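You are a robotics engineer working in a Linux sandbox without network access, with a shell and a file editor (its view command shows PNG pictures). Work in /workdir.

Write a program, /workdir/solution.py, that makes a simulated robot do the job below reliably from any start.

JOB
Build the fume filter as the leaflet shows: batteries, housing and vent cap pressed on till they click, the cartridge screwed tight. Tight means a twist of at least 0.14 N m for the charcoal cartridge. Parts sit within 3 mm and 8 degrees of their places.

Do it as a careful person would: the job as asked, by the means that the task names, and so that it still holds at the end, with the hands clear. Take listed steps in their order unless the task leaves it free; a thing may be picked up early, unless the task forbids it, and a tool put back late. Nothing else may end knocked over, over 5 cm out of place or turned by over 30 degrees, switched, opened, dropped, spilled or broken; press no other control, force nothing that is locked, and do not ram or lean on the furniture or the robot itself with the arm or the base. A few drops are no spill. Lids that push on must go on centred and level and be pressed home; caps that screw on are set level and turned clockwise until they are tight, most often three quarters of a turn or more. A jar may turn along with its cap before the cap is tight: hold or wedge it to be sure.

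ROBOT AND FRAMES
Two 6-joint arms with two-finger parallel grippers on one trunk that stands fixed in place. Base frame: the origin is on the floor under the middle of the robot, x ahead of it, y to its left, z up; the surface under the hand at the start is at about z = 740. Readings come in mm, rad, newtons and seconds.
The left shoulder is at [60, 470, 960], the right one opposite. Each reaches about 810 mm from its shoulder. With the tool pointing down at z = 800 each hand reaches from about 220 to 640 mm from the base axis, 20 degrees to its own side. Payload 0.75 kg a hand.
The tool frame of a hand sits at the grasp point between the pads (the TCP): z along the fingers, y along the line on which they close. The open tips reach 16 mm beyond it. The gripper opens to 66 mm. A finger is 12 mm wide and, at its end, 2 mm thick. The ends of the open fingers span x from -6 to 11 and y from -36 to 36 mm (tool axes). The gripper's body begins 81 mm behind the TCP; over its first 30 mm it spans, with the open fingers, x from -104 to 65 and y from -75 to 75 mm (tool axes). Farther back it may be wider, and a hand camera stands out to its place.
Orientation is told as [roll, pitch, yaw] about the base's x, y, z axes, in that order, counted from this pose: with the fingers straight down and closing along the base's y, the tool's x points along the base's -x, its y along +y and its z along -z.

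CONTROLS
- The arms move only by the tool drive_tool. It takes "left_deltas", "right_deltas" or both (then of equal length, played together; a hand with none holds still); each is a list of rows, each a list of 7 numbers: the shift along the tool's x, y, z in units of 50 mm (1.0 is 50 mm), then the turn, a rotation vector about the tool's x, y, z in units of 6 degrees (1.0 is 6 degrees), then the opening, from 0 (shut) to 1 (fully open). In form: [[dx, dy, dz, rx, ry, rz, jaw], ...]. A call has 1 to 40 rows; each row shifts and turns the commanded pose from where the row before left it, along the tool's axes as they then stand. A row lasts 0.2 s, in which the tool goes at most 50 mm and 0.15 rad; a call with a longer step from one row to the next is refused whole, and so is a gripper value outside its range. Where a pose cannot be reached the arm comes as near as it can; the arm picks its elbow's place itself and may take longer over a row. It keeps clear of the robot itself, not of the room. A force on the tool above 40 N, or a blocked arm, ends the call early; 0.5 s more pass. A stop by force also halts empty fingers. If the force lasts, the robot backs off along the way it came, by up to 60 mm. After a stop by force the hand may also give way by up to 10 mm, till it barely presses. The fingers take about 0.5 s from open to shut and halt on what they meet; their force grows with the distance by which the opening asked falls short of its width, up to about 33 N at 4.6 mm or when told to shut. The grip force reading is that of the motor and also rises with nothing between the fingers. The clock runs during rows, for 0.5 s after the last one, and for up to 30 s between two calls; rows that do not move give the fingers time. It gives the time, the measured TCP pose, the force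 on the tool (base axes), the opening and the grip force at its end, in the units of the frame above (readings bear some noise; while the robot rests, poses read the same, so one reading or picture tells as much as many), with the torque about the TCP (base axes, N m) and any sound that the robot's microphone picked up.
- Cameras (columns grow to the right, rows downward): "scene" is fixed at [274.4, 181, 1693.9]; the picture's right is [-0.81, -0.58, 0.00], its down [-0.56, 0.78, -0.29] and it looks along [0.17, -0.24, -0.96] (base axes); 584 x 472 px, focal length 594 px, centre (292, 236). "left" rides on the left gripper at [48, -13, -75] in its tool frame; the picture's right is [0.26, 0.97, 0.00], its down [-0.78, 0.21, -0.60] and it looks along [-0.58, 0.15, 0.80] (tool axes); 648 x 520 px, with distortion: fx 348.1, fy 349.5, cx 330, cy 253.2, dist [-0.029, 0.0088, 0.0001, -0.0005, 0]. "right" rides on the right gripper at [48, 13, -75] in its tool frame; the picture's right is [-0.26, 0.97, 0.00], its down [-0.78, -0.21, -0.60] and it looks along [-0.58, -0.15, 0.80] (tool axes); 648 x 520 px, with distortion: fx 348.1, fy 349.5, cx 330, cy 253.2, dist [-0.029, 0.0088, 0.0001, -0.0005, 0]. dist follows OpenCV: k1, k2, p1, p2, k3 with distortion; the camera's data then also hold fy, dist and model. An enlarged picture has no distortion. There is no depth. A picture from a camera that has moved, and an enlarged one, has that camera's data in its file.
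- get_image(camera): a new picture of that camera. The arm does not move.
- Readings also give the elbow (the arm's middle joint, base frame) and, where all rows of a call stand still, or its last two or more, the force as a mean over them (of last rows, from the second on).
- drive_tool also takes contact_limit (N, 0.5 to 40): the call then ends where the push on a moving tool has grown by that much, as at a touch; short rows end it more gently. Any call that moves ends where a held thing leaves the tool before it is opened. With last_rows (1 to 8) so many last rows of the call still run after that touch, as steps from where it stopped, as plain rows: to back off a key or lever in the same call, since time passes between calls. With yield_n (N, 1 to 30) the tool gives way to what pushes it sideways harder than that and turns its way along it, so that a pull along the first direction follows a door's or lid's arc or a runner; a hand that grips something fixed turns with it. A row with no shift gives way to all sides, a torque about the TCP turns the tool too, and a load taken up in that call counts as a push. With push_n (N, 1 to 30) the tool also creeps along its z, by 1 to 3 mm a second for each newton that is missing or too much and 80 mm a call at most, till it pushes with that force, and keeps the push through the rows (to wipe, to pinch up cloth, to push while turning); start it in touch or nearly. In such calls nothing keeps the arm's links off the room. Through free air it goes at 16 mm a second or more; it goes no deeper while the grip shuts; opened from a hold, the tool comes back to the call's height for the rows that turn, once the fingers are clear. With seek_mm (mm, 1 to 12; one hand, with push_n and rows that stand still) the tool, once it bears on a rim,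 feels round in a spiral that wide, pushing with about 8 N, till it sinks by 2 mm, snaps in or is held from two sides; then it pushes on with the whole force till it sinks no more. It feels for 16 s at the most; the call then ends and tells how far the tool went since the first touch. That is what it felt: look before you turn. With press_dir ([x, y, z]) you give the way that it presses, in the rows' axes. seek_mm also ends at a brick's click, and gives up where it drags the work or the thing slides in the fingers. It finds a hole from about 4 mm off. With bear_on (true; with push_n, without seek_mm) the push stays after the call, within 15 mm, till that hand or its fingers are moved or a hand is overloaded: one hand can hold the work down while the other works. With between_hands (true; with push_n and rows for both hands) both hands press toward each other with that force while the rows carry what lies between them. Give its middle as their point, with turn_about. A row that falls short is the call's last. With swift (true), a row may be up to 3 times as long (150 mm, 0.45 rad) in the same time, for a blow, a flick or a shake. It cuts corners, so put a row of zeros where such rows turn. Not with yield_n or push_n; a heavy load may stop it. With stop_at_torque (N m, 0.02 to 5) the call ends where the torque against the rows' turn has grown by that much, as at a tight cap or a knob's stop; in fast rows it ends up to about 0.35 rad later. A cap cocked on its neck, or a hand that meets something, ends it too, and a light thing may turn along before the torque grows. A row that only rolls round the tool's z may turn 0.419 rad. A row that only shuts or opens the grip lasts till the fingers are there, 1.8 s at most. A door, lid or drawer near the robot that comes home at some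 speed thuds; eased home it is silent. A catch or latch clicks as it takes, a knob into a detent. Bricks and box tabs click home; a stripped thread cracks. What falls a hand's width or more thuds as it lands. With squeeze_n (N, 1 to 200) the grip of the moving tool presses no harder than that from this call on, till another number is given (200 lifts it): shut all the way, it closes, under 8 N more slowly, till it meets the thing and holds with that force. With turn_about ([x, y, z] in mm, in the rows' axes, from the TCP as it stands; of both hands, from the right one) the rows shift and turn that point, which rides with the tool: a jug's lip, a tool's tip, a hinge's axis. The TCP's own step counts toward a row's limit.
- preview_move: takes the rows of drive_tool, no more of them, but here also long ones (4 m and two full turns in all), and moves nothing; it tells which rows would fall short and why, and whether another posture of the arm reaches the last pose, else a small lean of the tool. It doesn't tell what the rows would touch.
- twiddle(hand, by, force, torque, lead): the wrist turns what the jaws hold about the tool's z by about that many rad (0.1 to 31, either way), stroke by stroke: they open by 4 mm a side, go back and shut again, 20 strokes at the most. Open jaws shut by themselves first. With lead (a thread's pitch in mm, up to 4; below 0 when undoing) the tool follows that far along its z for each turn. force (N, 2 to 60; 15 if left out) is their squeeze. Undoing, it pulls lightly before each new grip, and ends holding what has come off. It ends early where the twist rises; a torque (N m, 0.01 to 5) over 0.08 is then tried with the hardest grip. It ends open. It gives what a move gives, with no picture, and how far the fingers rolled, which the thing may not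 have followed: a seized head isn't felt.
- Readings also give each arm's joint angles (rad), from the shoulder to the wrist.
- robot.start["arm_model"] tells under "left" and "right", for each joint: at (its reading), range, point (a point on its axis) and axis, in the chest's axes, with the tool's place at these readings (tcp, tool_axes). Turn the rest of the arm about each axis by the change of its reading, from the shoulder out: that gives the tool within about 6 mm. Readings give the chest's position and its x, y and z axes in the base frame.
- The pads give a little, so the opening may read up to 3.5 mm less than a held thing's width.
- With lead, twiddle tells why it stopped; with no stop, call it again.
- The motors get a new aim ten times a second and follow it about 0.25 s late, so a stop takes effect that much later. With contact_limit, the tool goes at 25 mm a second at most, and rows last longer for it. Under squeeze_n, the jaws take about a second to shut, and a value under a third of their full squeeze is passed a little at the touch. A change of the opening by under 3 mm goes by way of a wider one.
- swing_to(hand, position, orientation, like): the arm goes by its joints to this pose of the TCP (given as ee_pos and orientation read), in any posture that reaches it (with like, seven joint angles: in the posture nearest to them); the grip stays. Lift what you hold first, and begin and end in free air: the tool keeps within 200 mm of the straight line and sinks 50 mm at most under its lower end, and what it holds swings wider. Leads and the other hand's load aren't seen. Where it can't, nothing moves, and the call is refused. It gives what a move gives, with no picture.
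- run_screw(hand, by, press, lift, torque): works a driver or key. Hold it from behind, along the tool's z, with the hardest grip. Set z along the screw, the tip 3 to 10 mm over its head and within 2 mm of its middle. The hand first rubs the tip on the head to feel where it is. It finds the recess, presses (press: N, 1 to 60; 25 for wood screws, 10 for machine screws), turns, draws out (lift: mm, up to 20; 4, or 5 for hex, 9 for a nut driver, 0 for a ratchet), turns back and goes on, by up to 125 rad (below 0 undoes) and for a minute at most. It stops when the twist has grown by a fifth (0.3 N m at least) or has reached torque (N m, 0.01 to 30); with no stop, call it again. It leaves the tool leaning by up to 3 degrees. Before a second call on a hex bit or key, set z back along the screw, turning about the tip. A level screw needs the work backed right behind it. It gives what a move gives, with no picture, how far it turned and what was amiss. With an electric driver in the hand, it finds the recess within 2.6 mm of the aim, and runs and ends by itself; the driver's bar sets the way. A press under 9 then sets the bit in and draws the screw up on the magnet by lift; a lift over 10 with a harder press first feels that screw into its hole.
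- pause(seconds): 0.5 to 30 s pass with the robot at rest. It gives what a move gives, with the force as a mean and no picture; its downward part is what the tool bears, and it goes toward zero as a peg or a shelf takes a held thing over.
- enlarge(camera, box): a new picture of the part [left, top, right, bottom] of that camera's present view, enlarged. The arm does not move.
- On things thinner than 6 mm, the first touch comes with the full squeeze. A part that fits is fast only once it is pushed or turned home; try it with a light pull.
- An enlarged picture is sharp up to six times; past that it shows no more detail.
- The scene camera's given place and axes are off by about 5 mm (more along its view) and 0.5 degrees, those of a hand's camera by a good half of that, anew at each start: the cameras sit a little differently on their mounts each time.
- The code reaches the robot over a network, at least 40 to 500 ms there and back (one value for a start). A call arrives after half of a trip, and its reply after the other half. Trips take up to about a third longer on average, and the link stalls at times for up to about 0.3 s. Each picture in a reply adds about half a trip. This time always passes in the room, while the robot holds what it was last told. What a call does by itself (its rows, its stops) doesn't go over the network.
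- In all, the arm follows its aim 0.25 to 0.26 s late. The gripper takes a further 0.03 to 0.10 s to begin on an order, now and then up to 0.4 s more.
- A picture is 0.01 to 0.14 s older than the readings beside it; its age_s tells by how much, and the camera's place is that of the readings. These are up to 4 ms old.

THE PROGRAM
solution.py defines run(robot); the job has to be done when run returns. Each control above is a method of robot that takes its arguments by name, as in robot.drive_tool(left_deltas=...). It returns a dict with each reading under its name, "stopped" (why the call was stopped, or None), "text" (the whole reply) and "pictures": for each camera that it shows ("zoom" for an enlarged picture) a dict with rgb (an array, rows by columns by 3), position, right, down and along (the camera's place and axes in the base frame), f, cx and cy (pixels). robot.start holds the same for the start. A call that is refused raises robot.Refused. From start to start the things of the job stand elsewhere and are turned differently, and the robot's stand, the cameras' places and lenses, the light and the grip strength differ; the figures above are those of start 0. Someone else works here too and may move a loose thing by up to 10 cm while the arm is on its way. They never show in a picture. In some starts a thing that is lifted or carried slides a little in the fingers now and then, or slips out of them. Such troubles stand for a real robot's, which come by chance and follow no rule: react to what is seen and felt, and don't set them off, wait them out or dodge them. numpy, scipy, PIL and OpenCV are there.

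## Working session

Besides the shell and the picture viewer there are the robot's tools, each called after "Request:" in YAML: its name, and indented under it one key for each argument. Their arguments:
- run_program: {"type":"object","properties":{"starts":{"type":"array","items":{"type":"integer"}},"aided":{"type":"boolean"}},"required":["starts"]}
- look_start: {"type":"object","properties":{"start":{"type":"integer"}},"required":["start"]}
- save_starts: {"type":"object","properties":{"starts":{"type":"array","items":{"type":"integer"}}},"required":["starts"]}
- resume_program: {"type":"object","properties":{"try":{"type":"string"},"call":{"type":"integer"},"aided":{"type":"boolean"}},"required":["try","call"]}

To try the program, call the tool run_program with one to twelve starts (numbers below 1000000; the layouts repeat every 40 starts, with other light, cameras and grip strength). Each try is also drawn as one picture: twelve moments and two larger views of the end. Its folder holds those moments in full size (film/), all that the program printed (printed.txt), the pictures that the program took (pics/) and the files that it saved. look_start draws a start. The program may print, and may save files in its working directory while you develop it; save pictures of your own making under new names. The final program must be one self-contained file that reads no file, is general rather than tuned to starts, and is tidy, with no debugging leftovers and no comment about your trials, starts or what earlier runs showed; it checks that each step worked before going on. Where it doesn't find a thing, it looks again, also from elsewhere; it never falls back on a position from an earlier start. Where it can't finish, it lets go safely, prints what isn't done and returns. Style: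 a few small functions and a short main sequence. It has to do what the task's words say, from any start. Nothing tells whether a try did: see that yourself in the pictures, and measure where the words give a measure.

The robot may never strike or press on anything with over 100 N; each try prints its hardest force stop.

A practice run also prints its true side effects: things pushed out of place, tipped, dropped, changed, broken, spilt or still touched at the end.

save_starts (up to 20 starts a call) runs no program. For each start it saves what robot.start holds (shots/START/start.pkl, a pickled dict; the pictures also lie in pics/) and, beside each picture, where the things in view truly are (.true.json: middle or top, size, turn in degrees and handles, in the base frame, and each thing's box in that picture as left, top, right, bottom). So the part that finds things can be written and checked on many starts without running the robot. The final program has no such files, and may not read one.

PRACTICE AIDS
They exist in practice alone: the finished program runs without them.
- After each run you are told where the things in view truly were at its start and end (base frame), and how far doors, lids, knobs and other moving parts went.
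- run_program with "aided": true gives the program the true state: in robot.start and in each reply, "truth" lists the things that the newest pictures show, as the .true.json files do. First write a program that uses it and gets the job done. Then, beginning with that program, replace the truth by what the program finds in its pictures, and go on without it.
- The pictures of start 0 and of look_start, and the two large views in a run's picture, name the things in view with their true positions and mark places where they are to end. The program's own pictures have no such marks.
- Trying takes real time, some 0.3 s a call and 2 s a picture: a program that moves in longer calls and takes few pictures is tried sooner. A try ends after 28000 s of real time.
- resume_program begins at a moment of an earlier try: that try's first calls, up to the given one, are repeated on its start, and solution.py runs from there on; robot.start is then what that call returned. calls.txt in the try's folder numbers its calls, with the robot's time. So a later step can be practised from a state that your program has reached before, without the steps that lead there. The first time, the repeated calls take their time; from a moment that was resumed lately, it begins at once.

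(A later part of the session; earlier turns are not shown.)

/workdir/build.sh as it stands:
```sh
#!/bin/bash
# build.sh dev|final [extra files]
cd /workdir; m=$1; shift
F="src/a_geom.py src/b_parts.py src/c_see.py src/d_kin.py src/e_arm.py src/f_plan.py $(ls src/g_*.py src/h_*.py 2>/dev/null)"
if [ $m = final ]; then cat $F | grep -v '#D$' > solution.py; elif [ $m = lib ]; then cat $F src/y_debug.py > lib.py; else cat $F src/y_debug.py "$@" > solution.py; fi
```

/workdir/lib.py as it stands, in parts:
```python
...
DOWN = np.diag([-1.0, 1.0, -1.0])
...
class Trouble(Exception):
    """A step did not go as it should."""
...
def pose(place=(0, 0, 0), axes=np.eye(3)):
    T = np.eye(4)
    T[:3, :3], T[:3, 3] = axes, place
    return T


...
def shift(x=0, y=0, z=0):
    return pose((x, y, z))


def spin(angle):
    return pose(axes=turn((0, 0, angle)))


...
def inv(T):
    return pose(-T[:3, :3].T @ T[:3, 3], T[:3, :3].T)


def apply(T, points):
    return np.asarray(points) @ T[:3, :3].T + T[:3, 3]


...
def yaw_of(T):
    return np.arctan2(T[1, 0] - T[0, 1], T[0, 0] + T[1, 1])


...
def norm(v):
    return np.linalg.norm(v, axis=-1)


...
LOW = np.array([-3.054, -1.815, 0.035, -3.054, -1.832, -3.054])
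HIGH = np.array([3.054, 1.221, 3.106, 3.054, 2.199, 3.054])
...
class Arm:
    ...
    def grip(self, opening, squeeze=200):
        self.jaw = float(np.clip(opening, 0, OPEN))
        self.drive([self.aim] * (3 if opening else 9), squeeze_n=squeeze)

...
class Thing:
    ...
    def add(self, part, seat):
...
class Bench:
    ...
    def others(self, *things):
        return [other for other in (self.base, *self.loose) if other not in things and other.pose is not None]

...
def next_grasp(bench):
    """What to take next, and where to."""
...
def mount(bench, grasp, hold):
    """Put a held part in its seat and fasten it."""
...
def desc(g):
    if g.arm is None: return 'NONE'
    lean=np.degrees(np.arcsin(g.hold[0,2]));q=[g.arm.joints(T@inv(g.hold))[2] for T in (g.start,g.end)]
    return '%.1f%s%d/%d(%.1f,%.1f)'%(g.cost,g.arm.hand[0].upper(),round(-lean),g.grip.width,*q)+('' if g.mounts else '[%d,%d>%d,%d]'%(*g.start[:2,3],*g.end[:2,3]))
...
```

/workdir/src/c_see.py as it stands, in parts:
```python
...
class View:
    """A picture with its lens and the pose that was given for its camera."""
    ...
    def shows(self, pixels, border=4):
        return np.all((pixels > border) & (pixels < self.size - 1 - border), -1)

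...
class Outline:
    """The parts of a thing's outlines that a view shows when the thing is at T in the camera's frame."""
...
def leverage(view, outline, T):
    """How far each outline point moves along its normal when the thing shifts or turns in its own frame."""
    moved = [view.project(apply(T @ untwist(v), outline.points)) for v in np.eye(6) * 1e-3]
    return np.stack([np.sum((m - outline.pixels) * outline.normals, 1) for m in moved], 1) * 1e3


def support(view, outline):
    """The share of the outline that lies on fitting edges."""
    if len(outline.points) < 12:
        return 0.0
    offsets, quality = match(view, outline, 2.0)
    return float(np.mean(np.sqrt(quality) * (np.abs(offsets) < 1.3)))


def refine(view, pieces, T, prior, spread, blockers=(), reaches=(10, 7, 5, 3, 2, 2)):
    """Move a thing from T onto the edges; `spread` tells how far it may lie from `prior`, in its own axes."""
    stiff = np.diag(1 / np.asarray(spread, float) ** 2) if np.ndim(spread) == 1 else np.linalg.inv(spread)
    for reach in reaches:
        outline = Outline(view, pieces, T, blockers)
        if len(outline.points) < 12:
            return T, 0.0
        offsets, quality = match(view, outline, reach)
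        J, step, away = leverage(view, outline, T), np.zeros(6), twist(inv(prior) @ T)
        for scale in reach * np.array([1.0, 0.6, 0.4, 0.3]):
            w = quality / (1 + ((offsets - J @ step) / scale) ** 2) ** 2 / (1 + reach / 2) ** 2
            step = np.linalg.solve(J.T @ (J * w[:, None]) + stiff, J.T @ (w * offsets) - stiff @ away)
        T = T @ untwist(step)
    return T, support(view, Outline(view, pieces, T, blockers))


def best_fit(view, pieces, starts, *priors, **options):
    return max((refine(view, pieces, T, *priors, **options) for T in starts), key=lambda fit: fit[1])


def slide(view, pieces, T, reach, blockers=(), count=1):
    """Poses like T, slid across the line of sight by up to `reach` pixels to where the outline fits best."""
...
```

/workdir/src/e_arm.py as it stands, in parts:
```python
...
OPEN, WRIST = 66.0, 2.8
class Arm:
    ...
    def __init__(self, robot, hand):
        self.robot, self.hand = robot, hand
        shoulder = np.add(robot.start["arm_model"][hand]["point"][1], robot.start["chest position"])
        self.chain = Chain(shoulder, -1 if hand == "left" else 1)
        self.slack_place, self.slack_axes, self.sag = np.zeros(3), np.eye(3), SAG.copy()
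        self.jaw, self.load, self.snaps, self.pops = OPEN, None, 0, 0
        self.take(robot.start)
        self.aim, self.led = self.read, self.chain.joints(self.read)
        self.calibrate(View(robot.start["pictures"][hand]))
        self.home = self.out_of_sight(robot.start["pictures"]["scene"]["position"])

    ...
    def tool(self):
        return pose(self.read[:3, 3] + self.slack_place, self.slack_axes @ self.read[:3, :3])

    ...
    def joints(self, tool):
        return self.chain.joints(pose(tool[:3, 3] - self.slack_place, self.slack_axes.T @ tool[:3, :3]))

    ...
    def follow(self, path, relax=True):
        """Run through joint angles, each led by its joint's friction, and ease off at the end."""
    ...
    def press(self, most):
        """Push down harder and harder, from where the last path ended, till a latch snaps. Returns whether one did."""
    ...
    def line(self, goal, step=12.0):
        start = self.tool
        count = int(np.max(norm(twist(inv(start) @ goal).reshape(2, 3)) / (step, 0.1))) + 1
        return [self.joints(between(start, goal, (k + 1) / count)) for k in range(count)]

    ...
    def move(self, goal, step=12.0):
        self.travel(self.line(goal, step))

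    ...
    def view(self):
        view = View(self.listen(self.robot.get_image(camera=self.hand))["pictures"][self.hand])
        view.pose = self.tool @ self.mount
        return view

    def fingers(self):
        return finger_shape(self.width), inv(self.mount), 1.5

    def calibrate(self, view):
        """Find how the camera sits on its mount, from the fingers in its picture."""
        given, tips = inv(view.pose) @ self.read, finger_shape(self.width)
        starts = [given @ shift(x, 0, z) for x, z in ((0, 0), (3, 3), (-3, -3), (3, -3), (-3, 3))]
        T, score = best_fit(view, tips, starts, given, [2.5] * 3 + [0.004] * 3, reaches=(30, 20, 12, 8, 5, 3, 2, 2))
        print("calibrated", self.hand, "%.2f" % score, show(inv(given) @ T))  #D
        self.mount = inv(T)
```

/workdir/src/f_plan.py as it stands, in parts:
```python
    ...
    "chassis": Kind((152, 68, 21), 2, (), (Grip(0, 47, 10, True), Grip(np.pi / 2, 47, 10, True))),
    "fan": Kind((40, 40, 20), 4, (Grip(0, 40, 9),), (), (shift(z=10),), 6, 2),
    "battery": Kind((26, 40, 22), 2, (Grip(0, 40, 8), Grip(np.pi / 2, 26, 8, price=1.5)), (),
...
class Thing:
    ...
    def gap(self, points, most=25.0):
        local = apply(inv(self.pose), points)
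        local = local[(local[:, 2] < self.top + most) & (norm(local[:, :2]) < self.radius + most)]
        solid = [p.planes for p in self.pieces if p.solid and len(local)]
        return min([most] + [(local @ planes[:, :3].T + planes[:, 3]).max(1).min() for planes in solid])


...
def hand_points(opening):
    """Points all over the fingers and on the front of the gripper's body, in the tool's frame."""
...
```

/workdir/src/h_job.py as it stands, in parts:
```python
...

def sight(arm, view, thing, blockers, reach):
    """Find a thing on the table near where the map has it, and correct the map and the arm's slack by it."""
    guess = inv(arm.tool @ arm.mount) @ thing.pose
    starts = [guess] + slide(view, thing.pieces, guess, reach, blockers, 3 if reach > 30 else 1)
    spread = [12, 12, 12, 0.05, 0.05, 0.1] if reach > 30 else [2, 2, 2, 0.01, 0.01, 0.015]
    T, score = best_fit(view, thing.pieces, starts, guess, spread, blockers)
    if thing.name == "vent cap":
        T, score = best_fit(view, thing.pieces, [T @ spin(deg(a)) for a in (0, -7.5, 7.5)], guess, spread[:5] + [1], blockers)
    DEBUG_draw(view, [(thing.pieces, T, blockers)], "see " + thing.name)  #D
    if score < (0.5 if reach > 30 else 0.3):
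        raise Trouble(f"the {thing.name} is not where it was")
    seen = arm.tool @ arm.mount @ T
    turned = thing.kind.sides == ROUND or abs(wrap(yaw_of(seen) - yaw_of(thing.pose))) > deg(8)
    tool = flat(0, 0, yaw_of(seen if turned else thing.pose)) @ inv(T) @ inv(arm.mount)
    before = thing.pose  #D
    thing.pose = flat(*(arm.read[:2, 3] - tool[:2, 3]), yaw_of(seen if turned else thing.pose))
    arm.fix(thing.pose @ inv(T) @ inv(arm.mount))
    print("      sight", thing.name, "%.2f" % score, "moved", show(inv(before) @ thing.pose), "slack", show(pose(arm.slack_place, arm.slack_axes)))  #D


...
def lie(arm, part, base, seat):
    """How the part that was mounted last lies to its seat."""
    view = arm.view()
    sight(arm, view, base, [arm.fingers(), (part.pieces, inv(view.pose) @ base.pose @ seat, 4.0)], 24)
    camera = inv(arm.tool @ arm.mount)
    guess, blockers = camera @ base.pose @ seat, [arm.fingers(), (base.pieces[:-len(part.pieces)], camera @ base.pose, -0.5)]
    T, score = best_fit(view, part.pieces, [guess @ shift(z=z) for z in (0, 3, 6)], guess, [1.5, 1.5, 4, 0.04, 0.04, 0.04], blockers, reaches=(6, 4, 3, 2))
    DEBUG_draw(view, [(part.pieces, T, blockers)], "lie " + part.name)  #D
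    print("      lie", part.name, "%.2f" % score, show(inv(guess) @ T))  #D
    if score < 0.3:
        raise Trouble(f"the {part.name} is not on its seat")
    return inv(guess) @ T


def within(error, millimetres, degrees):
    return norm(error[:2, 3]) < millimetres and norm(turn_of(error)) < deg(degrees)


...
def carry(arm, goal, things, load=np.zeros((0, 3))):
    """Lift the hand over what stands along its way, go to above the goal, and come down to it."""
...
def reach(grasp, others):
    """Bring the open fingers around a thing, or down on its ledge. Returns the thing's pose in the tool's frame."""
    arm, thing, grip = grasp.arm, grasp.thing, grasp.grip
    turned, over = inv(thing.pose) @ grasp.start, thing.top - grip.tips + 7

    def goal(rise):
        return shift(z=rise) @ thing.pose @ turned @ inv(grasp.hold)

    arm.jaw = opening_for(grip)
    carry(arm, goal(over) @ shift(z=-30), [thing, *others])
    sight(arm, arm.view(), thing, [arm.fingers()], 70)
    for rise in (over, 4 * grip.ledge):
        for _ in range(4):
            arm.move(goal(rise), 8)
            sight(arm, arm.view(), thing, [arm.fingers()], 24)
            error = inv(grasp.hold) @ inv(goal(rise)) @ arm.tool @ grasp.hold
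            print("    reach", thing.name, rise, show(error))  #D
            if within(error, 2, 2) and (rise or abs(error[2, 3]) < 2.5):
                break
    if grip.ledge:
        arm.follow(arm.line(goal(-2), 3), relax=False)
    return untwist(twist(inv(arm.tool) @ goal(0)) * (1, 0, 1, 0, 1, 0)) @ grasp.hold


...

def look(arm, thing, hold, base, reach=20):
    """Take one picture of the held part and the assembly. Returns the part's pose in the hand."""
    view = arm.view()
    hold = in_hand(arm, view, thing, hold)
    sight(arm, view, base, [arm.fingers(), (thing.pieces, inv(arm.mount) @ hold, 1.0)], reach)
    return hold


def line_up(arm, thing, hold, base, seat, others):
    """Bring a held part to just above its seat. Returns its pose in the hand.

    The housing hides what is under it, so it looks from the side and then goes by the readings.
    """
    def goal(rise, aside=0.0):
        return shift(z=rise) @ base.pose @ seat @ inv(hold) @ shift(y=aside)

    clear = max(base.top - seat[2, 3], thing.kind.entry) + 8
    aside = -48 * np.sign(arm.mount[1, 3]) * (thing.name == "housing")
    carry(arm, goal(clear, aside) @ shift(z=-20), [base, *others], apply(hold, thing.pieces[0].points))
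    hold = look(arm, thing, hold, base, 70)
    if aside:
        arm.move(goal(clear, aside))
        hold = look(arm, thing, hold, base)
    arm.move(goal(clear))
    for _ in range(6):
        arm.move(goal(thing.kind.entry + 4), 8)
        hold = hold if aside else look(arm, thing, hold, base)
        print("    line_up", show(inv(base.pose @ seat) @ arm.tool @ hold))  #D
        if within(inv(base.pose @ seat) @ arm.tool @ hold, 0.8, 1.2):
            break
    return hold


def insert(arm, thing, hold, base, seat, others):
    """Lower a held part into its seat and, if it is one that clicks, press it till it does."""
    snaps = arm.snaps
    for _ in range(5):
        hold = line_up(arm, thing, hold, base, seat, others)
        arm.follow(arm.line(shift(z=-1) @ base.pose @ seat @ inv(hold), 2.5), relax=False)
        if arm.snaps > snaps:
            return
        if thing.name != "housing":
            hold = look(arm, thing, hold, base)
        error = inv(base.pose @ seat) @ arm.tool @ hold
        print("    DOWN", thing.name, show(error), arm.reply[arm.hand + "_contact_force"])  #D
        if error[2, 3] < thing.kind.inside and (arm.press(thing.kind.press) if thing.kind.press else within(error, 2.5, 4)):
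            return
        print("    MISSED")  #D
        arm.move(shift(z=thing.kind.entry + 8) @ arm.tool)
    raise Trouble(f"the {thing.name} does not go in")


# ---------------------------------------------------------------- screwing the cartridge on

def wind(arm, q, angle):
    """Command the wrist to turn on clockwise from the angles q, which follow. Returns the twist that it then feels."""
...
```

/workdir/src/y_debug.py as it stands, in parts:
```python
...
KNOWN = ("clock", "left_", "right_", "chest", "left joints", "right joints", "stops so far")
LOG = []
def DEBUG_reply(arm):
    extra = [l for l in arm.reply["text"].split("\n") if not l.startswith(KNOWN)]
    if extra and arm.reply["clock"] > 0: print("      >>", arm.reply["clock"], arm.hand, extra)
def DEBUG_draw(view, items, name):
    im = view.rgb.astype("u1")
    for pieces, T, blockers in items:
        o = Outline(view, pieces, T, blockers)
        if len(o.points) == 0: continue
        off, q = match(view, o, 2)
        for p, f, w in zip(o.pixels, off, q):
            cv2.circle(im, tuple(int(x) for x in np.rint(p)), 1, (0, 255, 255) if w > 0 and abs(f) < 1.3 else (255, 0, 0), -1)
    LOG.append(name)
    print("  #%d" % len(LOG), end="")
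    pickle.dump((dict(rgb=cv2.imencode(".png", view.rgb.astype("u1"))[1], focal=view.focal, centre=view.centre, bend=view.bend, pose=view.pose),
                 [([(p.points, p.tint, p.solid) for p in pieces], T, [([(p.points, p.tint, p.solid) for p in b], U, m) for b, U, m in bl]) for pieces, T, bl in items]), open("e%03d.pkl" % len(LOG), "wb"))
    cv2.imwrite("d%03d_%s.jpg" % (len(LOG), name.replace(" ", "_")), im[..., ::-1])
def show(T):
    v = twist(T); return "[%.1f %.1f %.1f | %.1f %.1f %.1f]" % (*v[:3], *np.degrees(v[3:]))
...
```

View /workdir/tmp/a.png

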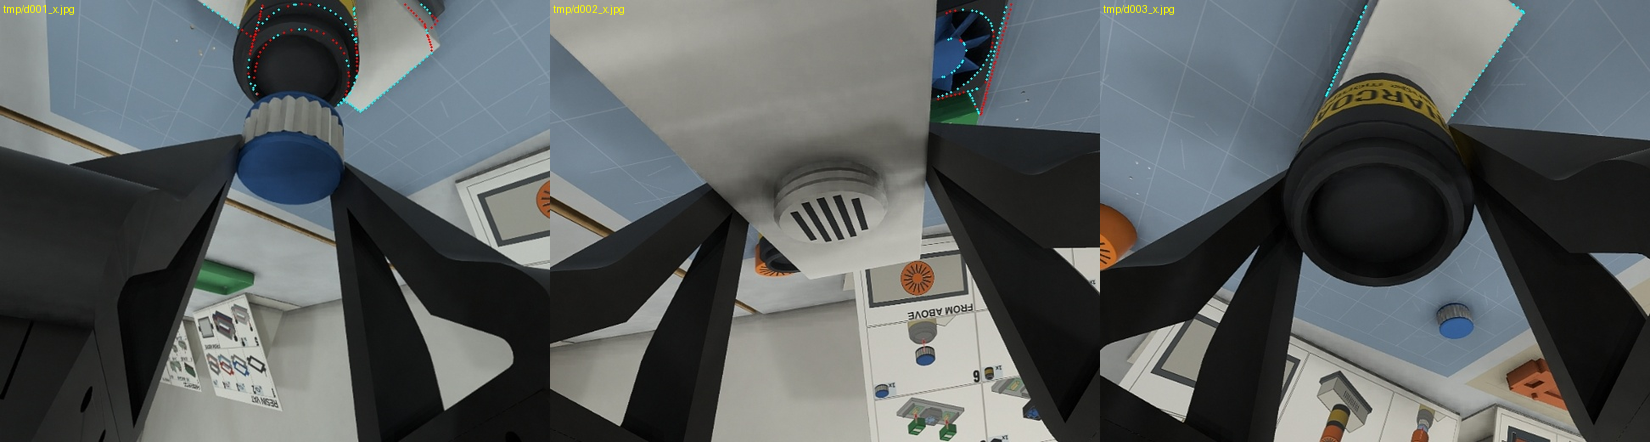

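```bash
cd /workdir && python3 - <<'E'
p='src/c_see.py';s=open(p).read()
s=s.replace("    return T, support(view, Outline(view, pieces, T, blockers))\n","    return T, support(view, Outline(view, pieces, T, blockers)) - min(0.004 * away @ stiff @ away, 0.1)\n")
s=s.replace('''"""Move a thing from T onto the edges; `spread` tells how far it may lie from `prior`, in its own axes."""''','''"""Move a thing from T onto the edges, and score the fit. `spread` tells how far it may lie from `prior`, in its own axes."""''')
open(p,'w').write(s)

p='src/e_arm.py';s=open(p).read()
s=s.replace('''        self.calibrate(View(robot.start["pictures"][hand]))
''','''        self.lens = View(robot.start["pictures"][hand])
        self.calibrate(self.lens)
''')
open(p,'w').write(s)

p='src/h_job.py';s=open(p).read()
a=s.index("def sight(");b=s.index('    if thing.name == "vent cap":')
s=s[:a]+'''# How far a thing may lie from where it is expected: at first sight, with the arm's slack known, and from one look to the next.
UNSEEN, ROUGH, CLOSE = (12, 12, 12, 0.05, 0.05, 0.1), (12, 12, 5, 0.025, 0.025, 0.05), (2, 2, 2, 0.01, 0.01, 0.015)


def sight(arm, view, thing, blockers, spread):
    """Find a thing on the table near where the map has it, and correct the map and the arm's slack by it."""
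    guess, wide = inv(view.pose) @ thing.pose, spread != CLOSE
    starts = [guess] + slide(view, thing.pieces, guess, 70 if wide else 24, blockers, 4 if wide else 1)
    T, score = best_fit(view, thing.pieces, starts, guess, spread, blockers, reaches=(16, 12) * wide + (10, 7, 5, 3, 2, 2))
'''+s[b:]
s=s.replace("spread[:5] + [1], blockers)","spread[:5] + (1,), blockers)")
s=s.replace("if score < (0.5 if reach > 30 else 0.3):","if score < (0.47 if wide else 0.25):")
s=s.replace("    seen = arm.tool @ arm.mount @ T\n","    seen = view.pose @ T\n")
s=s.replace("4.0)], 24)","4.0)], CLOSE)").replace("[arm.fingers()], 70)","[arm.fingers()], UNSEEN)").replace("[arm.fingers()], 24)","[arm.fingers()], CLOSE)")
s=s.replace("def look(arm, thing, hold, base, reach=20):","def look(arm, thing, hold, base, spread=CLOSE):").replace("inv(arm.mount) @ hold, 1.0)], reach)","inv(arm.mount) @ hold, 1.0)], spread)")
a=s.index("def line_up(");b=s.index("def insert(")
s=s[:a]+'''def vantage(arm, goal, thing, hold, base, others):
    """The pose near a goal from which the camera learns most about the assembly, past the fingers and the held part."""
    blockers = [arm.fingers(), (thing.pieces, inv(arm.mount) @ hold, 6.0)]
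    load, heading = apply(hold, thing.rim - (0, 0, 5)), spin(yaw_of(goal @ pose(axes=DOWN)))

    def worth(tool):
        q, T = arm.joints(tool), inv(tool @ arm.mount) @ base.pose
        room = min([25] + [other.gap(apply(tool, np.vstack([load, hand_points(OPEN)]))) for other in others])
        outline = Outline(arm.lens, base.pieces, T, blockers, 8.0)
        if room < 20 or q[2] < 0.55 or np.minimum(q - LOW, HIGH - q).min() < 0.05 or len(outline.points) < 12:
            return -np.inf
        J = leverage(arm.lens, outline, T)[arm.lens.shows(outline.pixels, 30)] * ROUGH
        return np.linalg.slogdet(J.T @ J / 16 + np.eye(6))[1] - norm(tool[:3, 3] - goal[:3, 3]) / 25

    offsets = itertools.product((20, 50), (0, -30, -60), (0, -35, 35, -70, 70))
    return max((shift(*apply(heading, (x, y, z))) @ goal for z, x, y in offsets), key=worth)


def line_up(arm, thing, hold, base, seat, others, first):
    """Bring a held part to just above its seat. Returns its pose in the hand.

    The housing hides what is under it, so it looks from the side and then goes by the readings.
    """
    def goal(rise, aside=0.0):
        return shift(z=rise) @ base.pose @ seat @ inv(hold) @ shift(y=aside)

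    clear, load = max(base.top - seat[2, 3], thing.kind.entry) + 8, apply(hold, thing.pieces[0].points)
    aside = -48 * np.sign(arm.mount[1, 3]) * (thing.name == "housing")
    if first:
        carry(arm, vantage(arm, goal(clear), thing, hold, base, others), [base, *others], load)
        print("    vantage", show(inv(goal(clear)) @ arm.tool))  #D
        hold = look(arm, thing, hold, base, ROUGH)
    if aside:
        carry(arm, goal(clear, aside), others, load)
        hold = look(arm, thing, hold, base)
    carry(arm, goal(clear), others, load)
    for _ in range(6):
        arm.move(goal(thing.kind.entry + 4), 8)
        hold = hold if aside else look(arm, thing, hold, base)
        print("    line_up", show(inv(base.pose @ seat) @ arm.tool @ hold))  #D
        if within(inv(base.pose @ seat) @ arm.tool @ hold, 0.8, 1.2):
            break
    return hold


def insert(arm, thing, hold, base, seat, others):
    """Lower a held part into its seat and, if it is one that clicks, press it till it does."""
    snaps = arm.snaps
    for attempt in range(6):
        hold = line_up(arm, thing, hold, base, seat, others, attempt % 3 == 0)
        arm.follow(arm.line(shift(z=-1) @ base.pose @ seat @ inv(hold), 2.5), relax=False)
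        if arm.snaps > snaps:
            return
        if thing.name != "housing":
            hold = look(arm, thing, hold, base)
        error = inv(base.pose @ seat) @ arm.tool @ hold
        print("    DOWN", thing.name, show(error), arm.reply[arm.hand + "_contact_force"])  #D
        if error[2, 3] < thing.kind.inside and (arm.press(thing.kind.press) if thing.kind.press else within(error, 2.5, 4)):
            return
        print("    MISSED")  #D
        arm.move(shift(z=thing.kind.entry + 8) @ arm.tool)
    raise Trouble(f"the {thing.name} does not go in")
'''+s[s.index("\n\n# ---------------------------------------------------------------- screwing"):]
open(p,'w').write(s)
p='src/f_plan.py';s=open(p).read()
s=s.replace("(shift(z=10),), 6, 2)","(shift(z=10),), 6, 4)")
open(p,'w').write(s)
p='src/y_debug.py';s=open(p).read()
s=s.replace('LOG = []\n','''LOG = []
import builtins, os
def print(*a, **k):
    if 'lib' in __name__: return builtins.print(*a, **k)
    with open('log.txt', 'a') as f: builtins.print(*a, **k, file=f)
    if a and str(a[0]).startswith(('Trouble', 'Not done', 'The fume')): builtins.print(*a, **k)
''')
s=s.replace('cv2.imencode(".png", view.rgb.astype("u1"))[1]','cv2.imencode(".jpg", view.rgb.astype("u1"), [1, 98])[1]')
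open(p,'w').write(s)
E
sed -n '/^def carry/,/^def reach/p' src/h_job.py; cat > log.sh <<'E'
#!/bin/bash
# log.sh run [pattern] [width]: compact log
f=/workdir/runs/$1/log.txt; [ -f $f ] || f=/workdir/runs/$1/printed.txt
grep -E "${2:-PLAN|Trouble|>>|TIGHTEN|MISSED|DOWN|pressed|Error}" $f | sed 's/  */ /g;s/^ //' | cut -c1-${3:-170}
E
```

```text
def carry(arm, goal, things, load=np.zeros((0, 3))):
    """Lift the hand over what stands along its way, go to above the goal, and come down to it."""
    points = np.vstack([hand_points(OPEN), load])
    if norm(goal[:2, 3] - arm.tool[:2, 3]) < 25 and norm(turn_of(inv(goal) @ arm.tool)) < 0.2:
        return arm.move(goal)
    trace = np.array([arm.chain.tool(q)[:2, 3] for q in arm.arc(goal)])
    top = max([0] + [thing.top for thing in things if norm(trace - thing.pose[:2, 3]).min() < thing.radius + 100])
    start, end = (shift(z=max(TABLE + top + 25 - apply(T, points)[:, 2].min(), 0)) @ T for T in (arm.tool, goal))
    if norm(start[:3, 3] - arm.tool[:3, 3]) > 1:
        arm.move(start, 20)
    arm.travel(arm.arc(end))
    if norm(end[:3, 3] - goal[:3, 3]) > 1:
        arm.move(goal, 20)


def reach(grasp, others):
```

```bash
cd /workdir && python3 - <<'E'
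p='src/h_job.py';s=open(p).read()
s=s.replace("offsets = itertools.product((20, 50), (0, -30, -60), (0, -35, 35, -70, 70))","offsets = itertools.product((50, 30, 10), (0, 25, -25, -50), (0, -30, 30, -55, 55, -80, 80))")
s=s.replace('''    def goal(rise, aside=0.0):
        return shift(z=rise) @ base.pose @ seat @ inv(hold) @ shift(y=aside)
''','''    def goal(rise):
        return shift(z=rise) @ base.pose @ seat @ inv(hold)
''').replace('''    aside = -48 * np.sign(arm.mount[1, 3]) * (thing.name == "housing")
    if first:
''','''    blind = thing.name == "housing"
    if first or blind:
''').replace('''    if aside:
        carry(arm, goal(clear, aside), others, load)
        hold = look(arm, thing, hold, base)
''','').replace("hold = hold if aside else look","hold = hold if blind else look").replace("so it looks from the side and then goes by the readings","so after the look from the side it goes by the readings")
open(p,'w').write(s)
E
./build.sh lib; cat > vt.py <<'E'
from plantest import *
import os
for s in (3,5,7):
    b=load(s)
    while b.steps:
        g=next_grasp(b);t=g.thing
        if g.mounts:
            seat=inv(b.base.pose)@g.end;clear=max(b.base.top-seat[2,3],t.kind.entry)+8;goal=shift(z=clear)@g.end@inv(g.hold);g.arm.width=g.grip.width
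            t0=time.time();V=vantage(g.arm,goal,t,g.hold,b.base,b.others(t,b.base));bl=[g.arm.fingers(),(t.pieces,inv(g.arm.mount)@g.hold,1.0)]
            n=[len(Outline(g.arm.lens,b.base.pieces,inv(T@g.arm.mount)@b.base.pose,bl).points) for T in(goal,V)]
            print(s,t.name,desc(g),(inv(spin(yaw_of(goal@pose(axes=DOWN))))[:3,:3]@(V-goal)[:3,3]).round(),n,'%.1fs'%(time.time()-t0))
            b.base.add(t,b.steps.pop(0)[1]);b.loose.remove(t)
        elif t is b.base: t.pose=shift(*(g.end-g.start)[:2,3])@t.pose
        else: t.pose=g.end
E
OMP_NUM_THREADS=1 python3 vt.py
```

```text
3 fan 0.7R8/40(1.8,1.2) [25.  0. 10.] [448, 486] 0.3s
3 battery 0.5R8/40(1.7,1.4) [ 0.  0. 10.] [465, 426] 0.3s
3 battery 1.2R16/40(1.7,1.1) [-0. 55. 10.] [223, 362] 0.3s
3 housing 2.0R24/56(1.0,1.4) [  0. -55.  10.] [0, 122] 0.4s
3 cartridge 1.6R0/50(1.0,1.1) [25. 80. 10.] [98, 395] 0.9s
3 dust filter 1.1L24/34(1.5,1.3) [  0. -55.  10.] [238, 318] 1.4s
3 vent cap 1.2R16/50(1.0,1.4) [ 0. 80. 10.] [258, 309] 1.1s
5 fan 0.9L8/40(1.6,1.1) [25.  0. 10.] [479, 513] 0.3s
5 battery 1.5R16/40(1.6,1.1) [ 0. 30. 10.] [381, 371] 0.4s
5 battery 4.3R32/40(1.2,0.9) [ 0. 30. 10.] [373, 359] 0.3s
5 housing 1.2L8/56(1.5,1.1) [25. 80. 10.] [0, 212] 0.3s
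5 cartridge 1.8L0/50(1.8,0.9) [25. -0. 10.] [134, 173] 0.6s
5 dust filter 0.5L16/34(1.5,1.3) [ 0.  0. 10.] [359, 319] 0.6s
5 vent cap 5.8R32/50(0.9,1.4) [-25.  55.  10.] [156, 341] 0.6s
7 fan 1.0R16/40(1.9,1.2) [ 0.  0. 10.] [562, 550] 0.3s
7 battery 2.0R24/40(1.6,1.1) [ 0. 30. 10.] [235, 328] 0.3s
7 battery 0.8R8/40(1.8,1.2) [ 0.  0. 10.] [434, 385] 0.3s
7 housing 2.2L24/56(1.6,1.0) [-0. 55. 30.] [0, 120] 0.3s
7 cartridge 2.7R0/50(1.4,0.9) [ 0.  0. 10.] [414, 394] 0.7s
7 dust filter 1.8L24/34(1.8,1.0) [  0. -80.  10.] [260, 362] 0.7s
7 vent cap 1.3R24/50(1.2,1.4) [-25.  80.  10.] [147, 438] 0.6s
```

```bash
cd /workdir && ./build.sh dev
```

```text
(no output)
```

Request:
run_program:
  starts: [0,1,4,5,10,13]
  aided: true

```text
start 0: the program ran to its end; ended at 763 s after 408 calls; force stops 0; side effects: none; picture: runs/029_start0/film.png
truly, at the start (base frame, mm): filter chassis middle [424.0, 88.0, 750.0], turned -176.0 degrees; filter fan middle [285.0, 28.0, 750.0], turned 108.0 degrees; dust filter middle [381.0, 178.0, 750.0], turned -50.0 degrees; battery pack middle [353.0, -168.0, 751.0], turned 166.0 degrees; battery pack middle [431.0, -168.0, 751.0], turned 161.0 degrees; filter housing middle [572.0, 159.0, 760.0], turned 91.0 degrees; charcoal cartridge middle [457.0, -100.0, 768.0], turned -93.0 degrees; vent cap middle [567.0, -230.0, 752.0], turned 59.0 degrees; locating cone middle [338.0, 287.0, 748.0], turned 90.0 degrees; locating cone middle [350.0, 341.0, 748.0], turned 90.0 degrees; pouring gate middle [430.0, 303.0, 749.0], turned -70.0 degrees; locating cone middle [338.0, 395.0, 748.0], turned 90.0 degrees; filter leaflet middle [749.0, -52.0, 873.0], turned -97.0 degrees; printed tram middle [438.0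, 375.0, 751.0], turned -98.0 degrees
truly, at the end (base frame, mm): filter chassis middle [421.0, 91.0, 750.0], turned -180.0 degrees; dust filter middle [421.0, 91.0, 843.0], turned -25.0 degrees; filter housing middle [421.0, 91.0, 771.0], turned -180.0 degrees; charcoal cartridge middle [421.0, 91.0, 812.0], turned 174.0 degrees; vent cap middle [421.0, 91.0, 846.0], turned 136.0 degrees; printed tram middle [438.0, 375.0, 751.0], turned -98.0 degrees; locating cone middle [338.0, 287.0, 748.0], turned 90.0 degrees; pouring gate middle [430.0, 303.0, 749.0], turned -70.0 degrees; scrap tray middle [496.0, -605.0, 753.0], turned 0.0 degrees; parting bed middle [533.0, 355.0, 751.0], turned -87.0 degrees
Trouble: the cartridge jams before it is down
The fume filter is built.

start 1: the program ran to its end; ended at 602 s after 365 calls; force stops 1, the hardest at 41 N; side effects: none; picture: runs/029_start1/film.png
truly, at the start (base frame, mm): filter chassis middle [426.0, 110.0, 750.0], turned -87.0 degrees; filter fan middle [297.0, 188.0, 750.0], turned -111.0 degrees; dust filter middle [594.0, 148.0, 750.0], turned -43.0 degrees; battery pack middle [439.0, -107.0, 751.0], turned -26.0 degrees; battery pack middle [518.0, -13.0, 751.0], turned -46.0 degrees; filter housing middle [536.0, 293.0, 760.0], turned -103.0 degrees; charcoal cartridge middle [296.0, 21.0, 768.0], turned -72.0 degrees; vent cap middle [526.0, -131.0, 752.0], turned 158.0 degrees; pouring gate middle [430.0, 403.0, 749.0], turned -70.0 degrees; locating cone middle [338.0, 387.0, 748.0], turned 90.0 degrees; locating cone middle [350.0, 441.0, 748.0], turned 90.0 degrees; printed tram middle [438.0, 475.0, 751.0], turned -98.0 degrees; parting bed middle [533.0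, 455.0, 751.0], turned -87.0 degrees; locating cone middle [338.0, 495.0, 748.0], turned 90.0 degrees; filter leaflet middle [751.0, 72.0, 873.0], turned -95.0 degrees
truly, at the end (base frame, mm): filter chassis middle [426.0, 110.0, 750.0], turned -89.0 degrees; filter housing middle [426.0, 110.0, 771.0], turned -88.0 degrees; charcoal cartridge middle [426.0, 110.0, 812.0], turned -42.0 degrees; vent cap middle [426.0, 110.0, 846.0], turned -133.0 degrees; locating cone middle [338.0, 495.0, 748.0], turned 90.0 degrees; locating cone middle [350.0, 441.0, 748.0], turned 90.0 degrees; locating cone middle [338.0, 387.0, 748.0], turned 90.0 degrees; printed tram middle [438.0, 475.0, 751.0], turned -98.0 degrees; pouring gate middle [430.0, 403.0, 749.0], turned -70.0 degrees; scrap tray middle [496.0, -505.0, 753.0], turned 0.0 degrees; parting bed middle [533.0, 455.0, 751.0], turned -87.0 degrees; vat wall middle [436.0, -805.0, 780.0], turned -90.0 degrees; seal frame middle [436.0, -805.0, 762.0], turned -90.0 degrees; new film middle [436.0, -805.0, 753.0], turned -90.0 degrees; vat foot middle [436.0, -805.0, 765.0], turned -90.0 degrees
The fume filter is built.

start 4: the program ran to its end; ended at 627 s after 375 calls; force stops 0; side effects: none; picture: runs/029_start4/film.png
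truly, at the start (base frame, mm): filter chassis middle [377.0, 46.0, 750.0], turned -154.0 degrees; filter fan middle [567.0, 38.0, 750.0], turned 86.0 degrees; dust filter middle [294.0, 237.0, 750.0], turned 32.0 degrees; battery pack middle [508.0, 8.0, 751.0], turned 20.0 degrees; battery pack middle [549.0, -145.0, 751.0], turned 35.0 degrees; filter housing middle [472.0, 201.0, 760.0], turned -121.0 degrees; charcoal cartridge middle [323.0, -84.0, 768.0], turned 163.0 degrees; vent cap middle [479.0, -130.0, 752.0], turned 14.0 degrees; locating cone middle [338.0, 337.0, 748.0], turned 90.0 degrees; pouring gate middle [430.0, 353.0, 749.0], turned -70.0 degrees; locating cone middle [350.0, 391.0, 748.0], turned 90.0 degrees; printed tram middle [438.0, 425.0, 751.0], turned -98.0 degrees; locating cone middle [338.0, 445.0, 748.0], turned 90.0 degrees; parting bed middle [533.0, 405.0, 751.0], turned -87.0 degrees
truly, at the end (base frame, mm): filter chassis middle [377.0, 46.0, 750.0], turned -154.0 degrees; filter housing middle [377.0, 46.0, 771.0], turned 26.0 degrees; charcoal cartridge middle [377.0, 46.0, 812.0], turned 162.0 degrees; vent cap middle [377.0, 46.0, 846.0], turned 26.0 degrees; locating cone middle [338.0, 445.0, 748.0], turned 90.0 degrees; locating cone middle [350.0, 391.0, 748.0], turned 90.0 degrees; locating cone middle [338.0, 337.0, 748.0], turned 90.0 degrees; printed tram middle [438.0, 425.0, 751.0], turned -98.0 degrees; pouring gate middle [430.0, 353.0, 749.0], turned -70.0 degrees; scrap tray middle [496.0, -555.0, 753.0], turned 0.0 degrees; parting bed middle [533.0, 405.0, 751.0], turned -87.0 degrees
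The fume filter is built.

start 5: the program ran to its end; ended at 699 s after 332 calls; force stops 0; side effects: none; picture: runs/029_start5/film.png
truly, at the start (base frame, mm): filter chassis middle [405.0, 26.0, 750.0], turned -177.0 degrees; filter fan middle [360.0, 108.0, 750.0], turned -7.0 degrees; dust filter middle [501.0, 174.0, 750.0], turned -68.0 degrees; battery pack middle [518.0, -98.0, 751.0], turned -9.0 degrees; battery pack middle [418.0, -103.0, 751.0], turned 68.0 degrees; filter housing middle [506.0, 289.0, 760.0], turned 76.0 degrees; charcoal cartridge middle [320.0, -78.0, 768.0], turned -65.0 degrees; vent cap middle [535.0, -8.0, 752.0], turned -1.0 degrees; locating cone middle [338.0, 387.0, 748.0], turned 90.0 degrees; locating cone middle [350.0, 441.0, 748.0], turned 90.0 degrees
truly, at the end (base frame, mm): filter chassis middle [405.0, 28.0, 750.0], turned 177.0 degrees; dust filter middle [404.0, 28.0, 843.0], turned -88.0 degrees; filter housing middle [405.0, 28.0, 771.0], turned 177.0 degrees; charcoal cartridge middle [405.0, 28.0, 812.0], turned -62.0 degrees; vent cap middle [405.0, 28.0, 846.0], turned -3.0 degrees; locating cone middle [338.0, 495.0, 748.0], turned 90.0 degrees; locating cone middle [350.0, 441.0, 748.0], turned 90.0 degrees; locating cone middle [338.0, 387.0, 748.0], turned 90.0 degrees; printed tram middle [438.0, 475.0, 751.0], turned -98.0 degrees; pouring gate middle [430.0, 403.0, 749.0], turned -70.0 degrees; scrap tray middle [496.0, -505.0, 753.0], turned 0.0 degrees; parting bed middle [533.0, 455.0, 751.0], turned -87.0 degrees; vat wall middle [436.0, -805.0, 780.0], turned -90.0 degrees; seal frame middle [436.0, -805.0, 762.0], turned -90.0 degrees; new film middle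 [436.0, -805.0, 753.0], turned -90.0 degrees; vat foot middle [436.0, -805.0, 765.0], turned -90.0 degrees
The fume filter is built.

start 10: the program ran to its end; ended at 876 s after 438 calls; force stops 0; side effects: none; picture: runs/029_start10/film.png
truly, at the start (base frame, mm): filter chassis middle [511.0, 4.0, 750.0], turned -176.0 degrees; filter fan middle [384.0, 5.0, 750.0], turned -75.0 degrees; dust filter middle [462.0, 146.0, 750.0], turned -171.0 degrees; battery pack middle [626.0, -240.0, 751.0], turned -68.0 degrees; battery pack middle [480.0, -107.0, 751.0], turned 134.0 degrees; filter housing middle [583.0, 200.0, 760.0], turned 42.0 degrees; charcoal cartridge middle [302.0, -51.0, 768.0], turned 81.0 degrees; vent cap middle [559.0, -101.0, 752.0], turned -62.0 degrees; locating cone middle [388.0, 287.0, 748.0], turned 90.0 degrees; locating cone middle [400.0, 341.0, 748.0], turned 90.0 degrees; pouring gate middle [480.0, 303.0, 749.0], turned -70.0 degrees; locating cone middle [388.0, 395.0, 748.0], turned 90.0 degrees; printed tram middle [488.0, 375.0, 751.0], turned -98.0 degrees
truly, at the end (base frame, mm): filter chassis middle [406.0, 65.0, 750.0], turned -178.0 degrees; dust filter middle [406.0, 65.0, 843.0], turned -122.0 degrees; filter housing middle [406.0, 65.0, 771.0], turned 2.0 degrees; charcoal cartridge middle [406.0, 65.0, 812.0], turned -7.0 degrees; vent cap middle [406.0, 65.0, 846.0], turned -20.0 degrees; locating cone middle [388.0, 395.0, 748.0], turned 90.0 degrees; locating cone middle [400.0, 341.0, 748.0], turned 90.0 degrees; locating cone middle [388.0, 287.0, 748.0], turned 90.0 degrees; printed tram middle [488.0, 375.0, 751.0], turned -98.0 degrees; pouring gate middle [480.0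, 303.0, 749.0], turned -70.0 degrees; scrap tray middle [546.0, -605.0, 753.0], turned 0.0 degrees; parting bed middle [583.0, 355.0, 751.0], turned -87.0 degrees; long mould wall middle [461.0, 755.0, 773.0], turned -90.0 degrees; slotted block middle [438.0, 755.0, 749.0], turned -90.0 degrees; long mould wall middle [507.0, 755.0, 773.0], turned -90.0 degrees; thumb nut middle [486.0, -815.0, 794.0], turned -90.0 degrees
Trouble: the left arm fell short: stopped in row 7 (left hand): the held thing left the tool; the commanded pose is now the measured one
Trouble: the left arm fell short: stopped in row 6 (left hand): the held thing left the tool; the commanded pose is now the measured one
The fume filter is built.

start 13: the program ran to its end; ended at 613 s after 358 calls; force stops 0; side effects: none; picture: runs/029_start13/film.png
truly, at the start (base frame, mm): filter chassis middle [330.0, -1.0, 750.0], turned 129.0 degrees; filter fan middle [458.0, 105.0, 750.0], turned 88.0 degrees; dust filter middle [297.0, 144.0, 750.0], turned -94.0 degrees; battery pack middle [453.0, -65.0, 751.0], turned -62.0 degrees; battery pack middle [556.0, -146.0, 751.0], turned -134.0 degrees; filter housing middle [565.0, -17.0, 760.0], turned 97.0 degrees; charcoal cartridge middle [443.0, -139.0, 768.0], turned 168.0 degrees; vent cap middle [299.0, -158.0, 752.0], turned 63.0 degrees; locating cone middle [338.0, 287.0, 748.0], turned 90.0 degrees; pouring gate middle [430.0, 303.0, 749.0], turned -70.0 degrees; locating cone middle [350.0, 341.0, 748.0], turned 90.0 degrees; locating cone middle [338.0, 395.0, 748.0], turned 90.0 degrees; printed tram middle [438.0, 375.0, 751.0], turned -98.0 degrees; parting bed middle [533.0, 355.0, 751.0], turned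 -87.0 degrees
truly, at the end (base frame, mm): filter chassis middle [331.0, -2.0, 750.0], turned 123.0 degrees; dust filter middle [331.0, -1.0, 843.0], turned -110.0 degrees; filter housing middle [331.0, -2.0, 771.0], turned 123.0 degrees; charcoal cartridge middle [331.0, -2.0, 812.0], turned 90.0 degrees; vent cap middle [331.0, -2.0, 846.0], turned 55.0 degrees; locating cone middle [338.0, 395.0, 748.0], turned 90.0 degrees; locating cone middle [350.0, 341.0, 748.0], turned 90.0 degrees; printed tram middle [438.0, 375.0, 751.0], turned -98.0 degrees; locating cone middle [338.0, 287.0, 748.0], turned 90.0 degrees; pouring gate middle [430.0, 303.0, 749.0], turned -70.0 degrees; scrap tray middle [496.0, -605.0, 753.0], turned 0.0 degrees; parting bed middle [533.0, 355.0, 751.0], turned -87.0 degrees
Trouble: the dust filter is not where it was
The fume filter is built.
```

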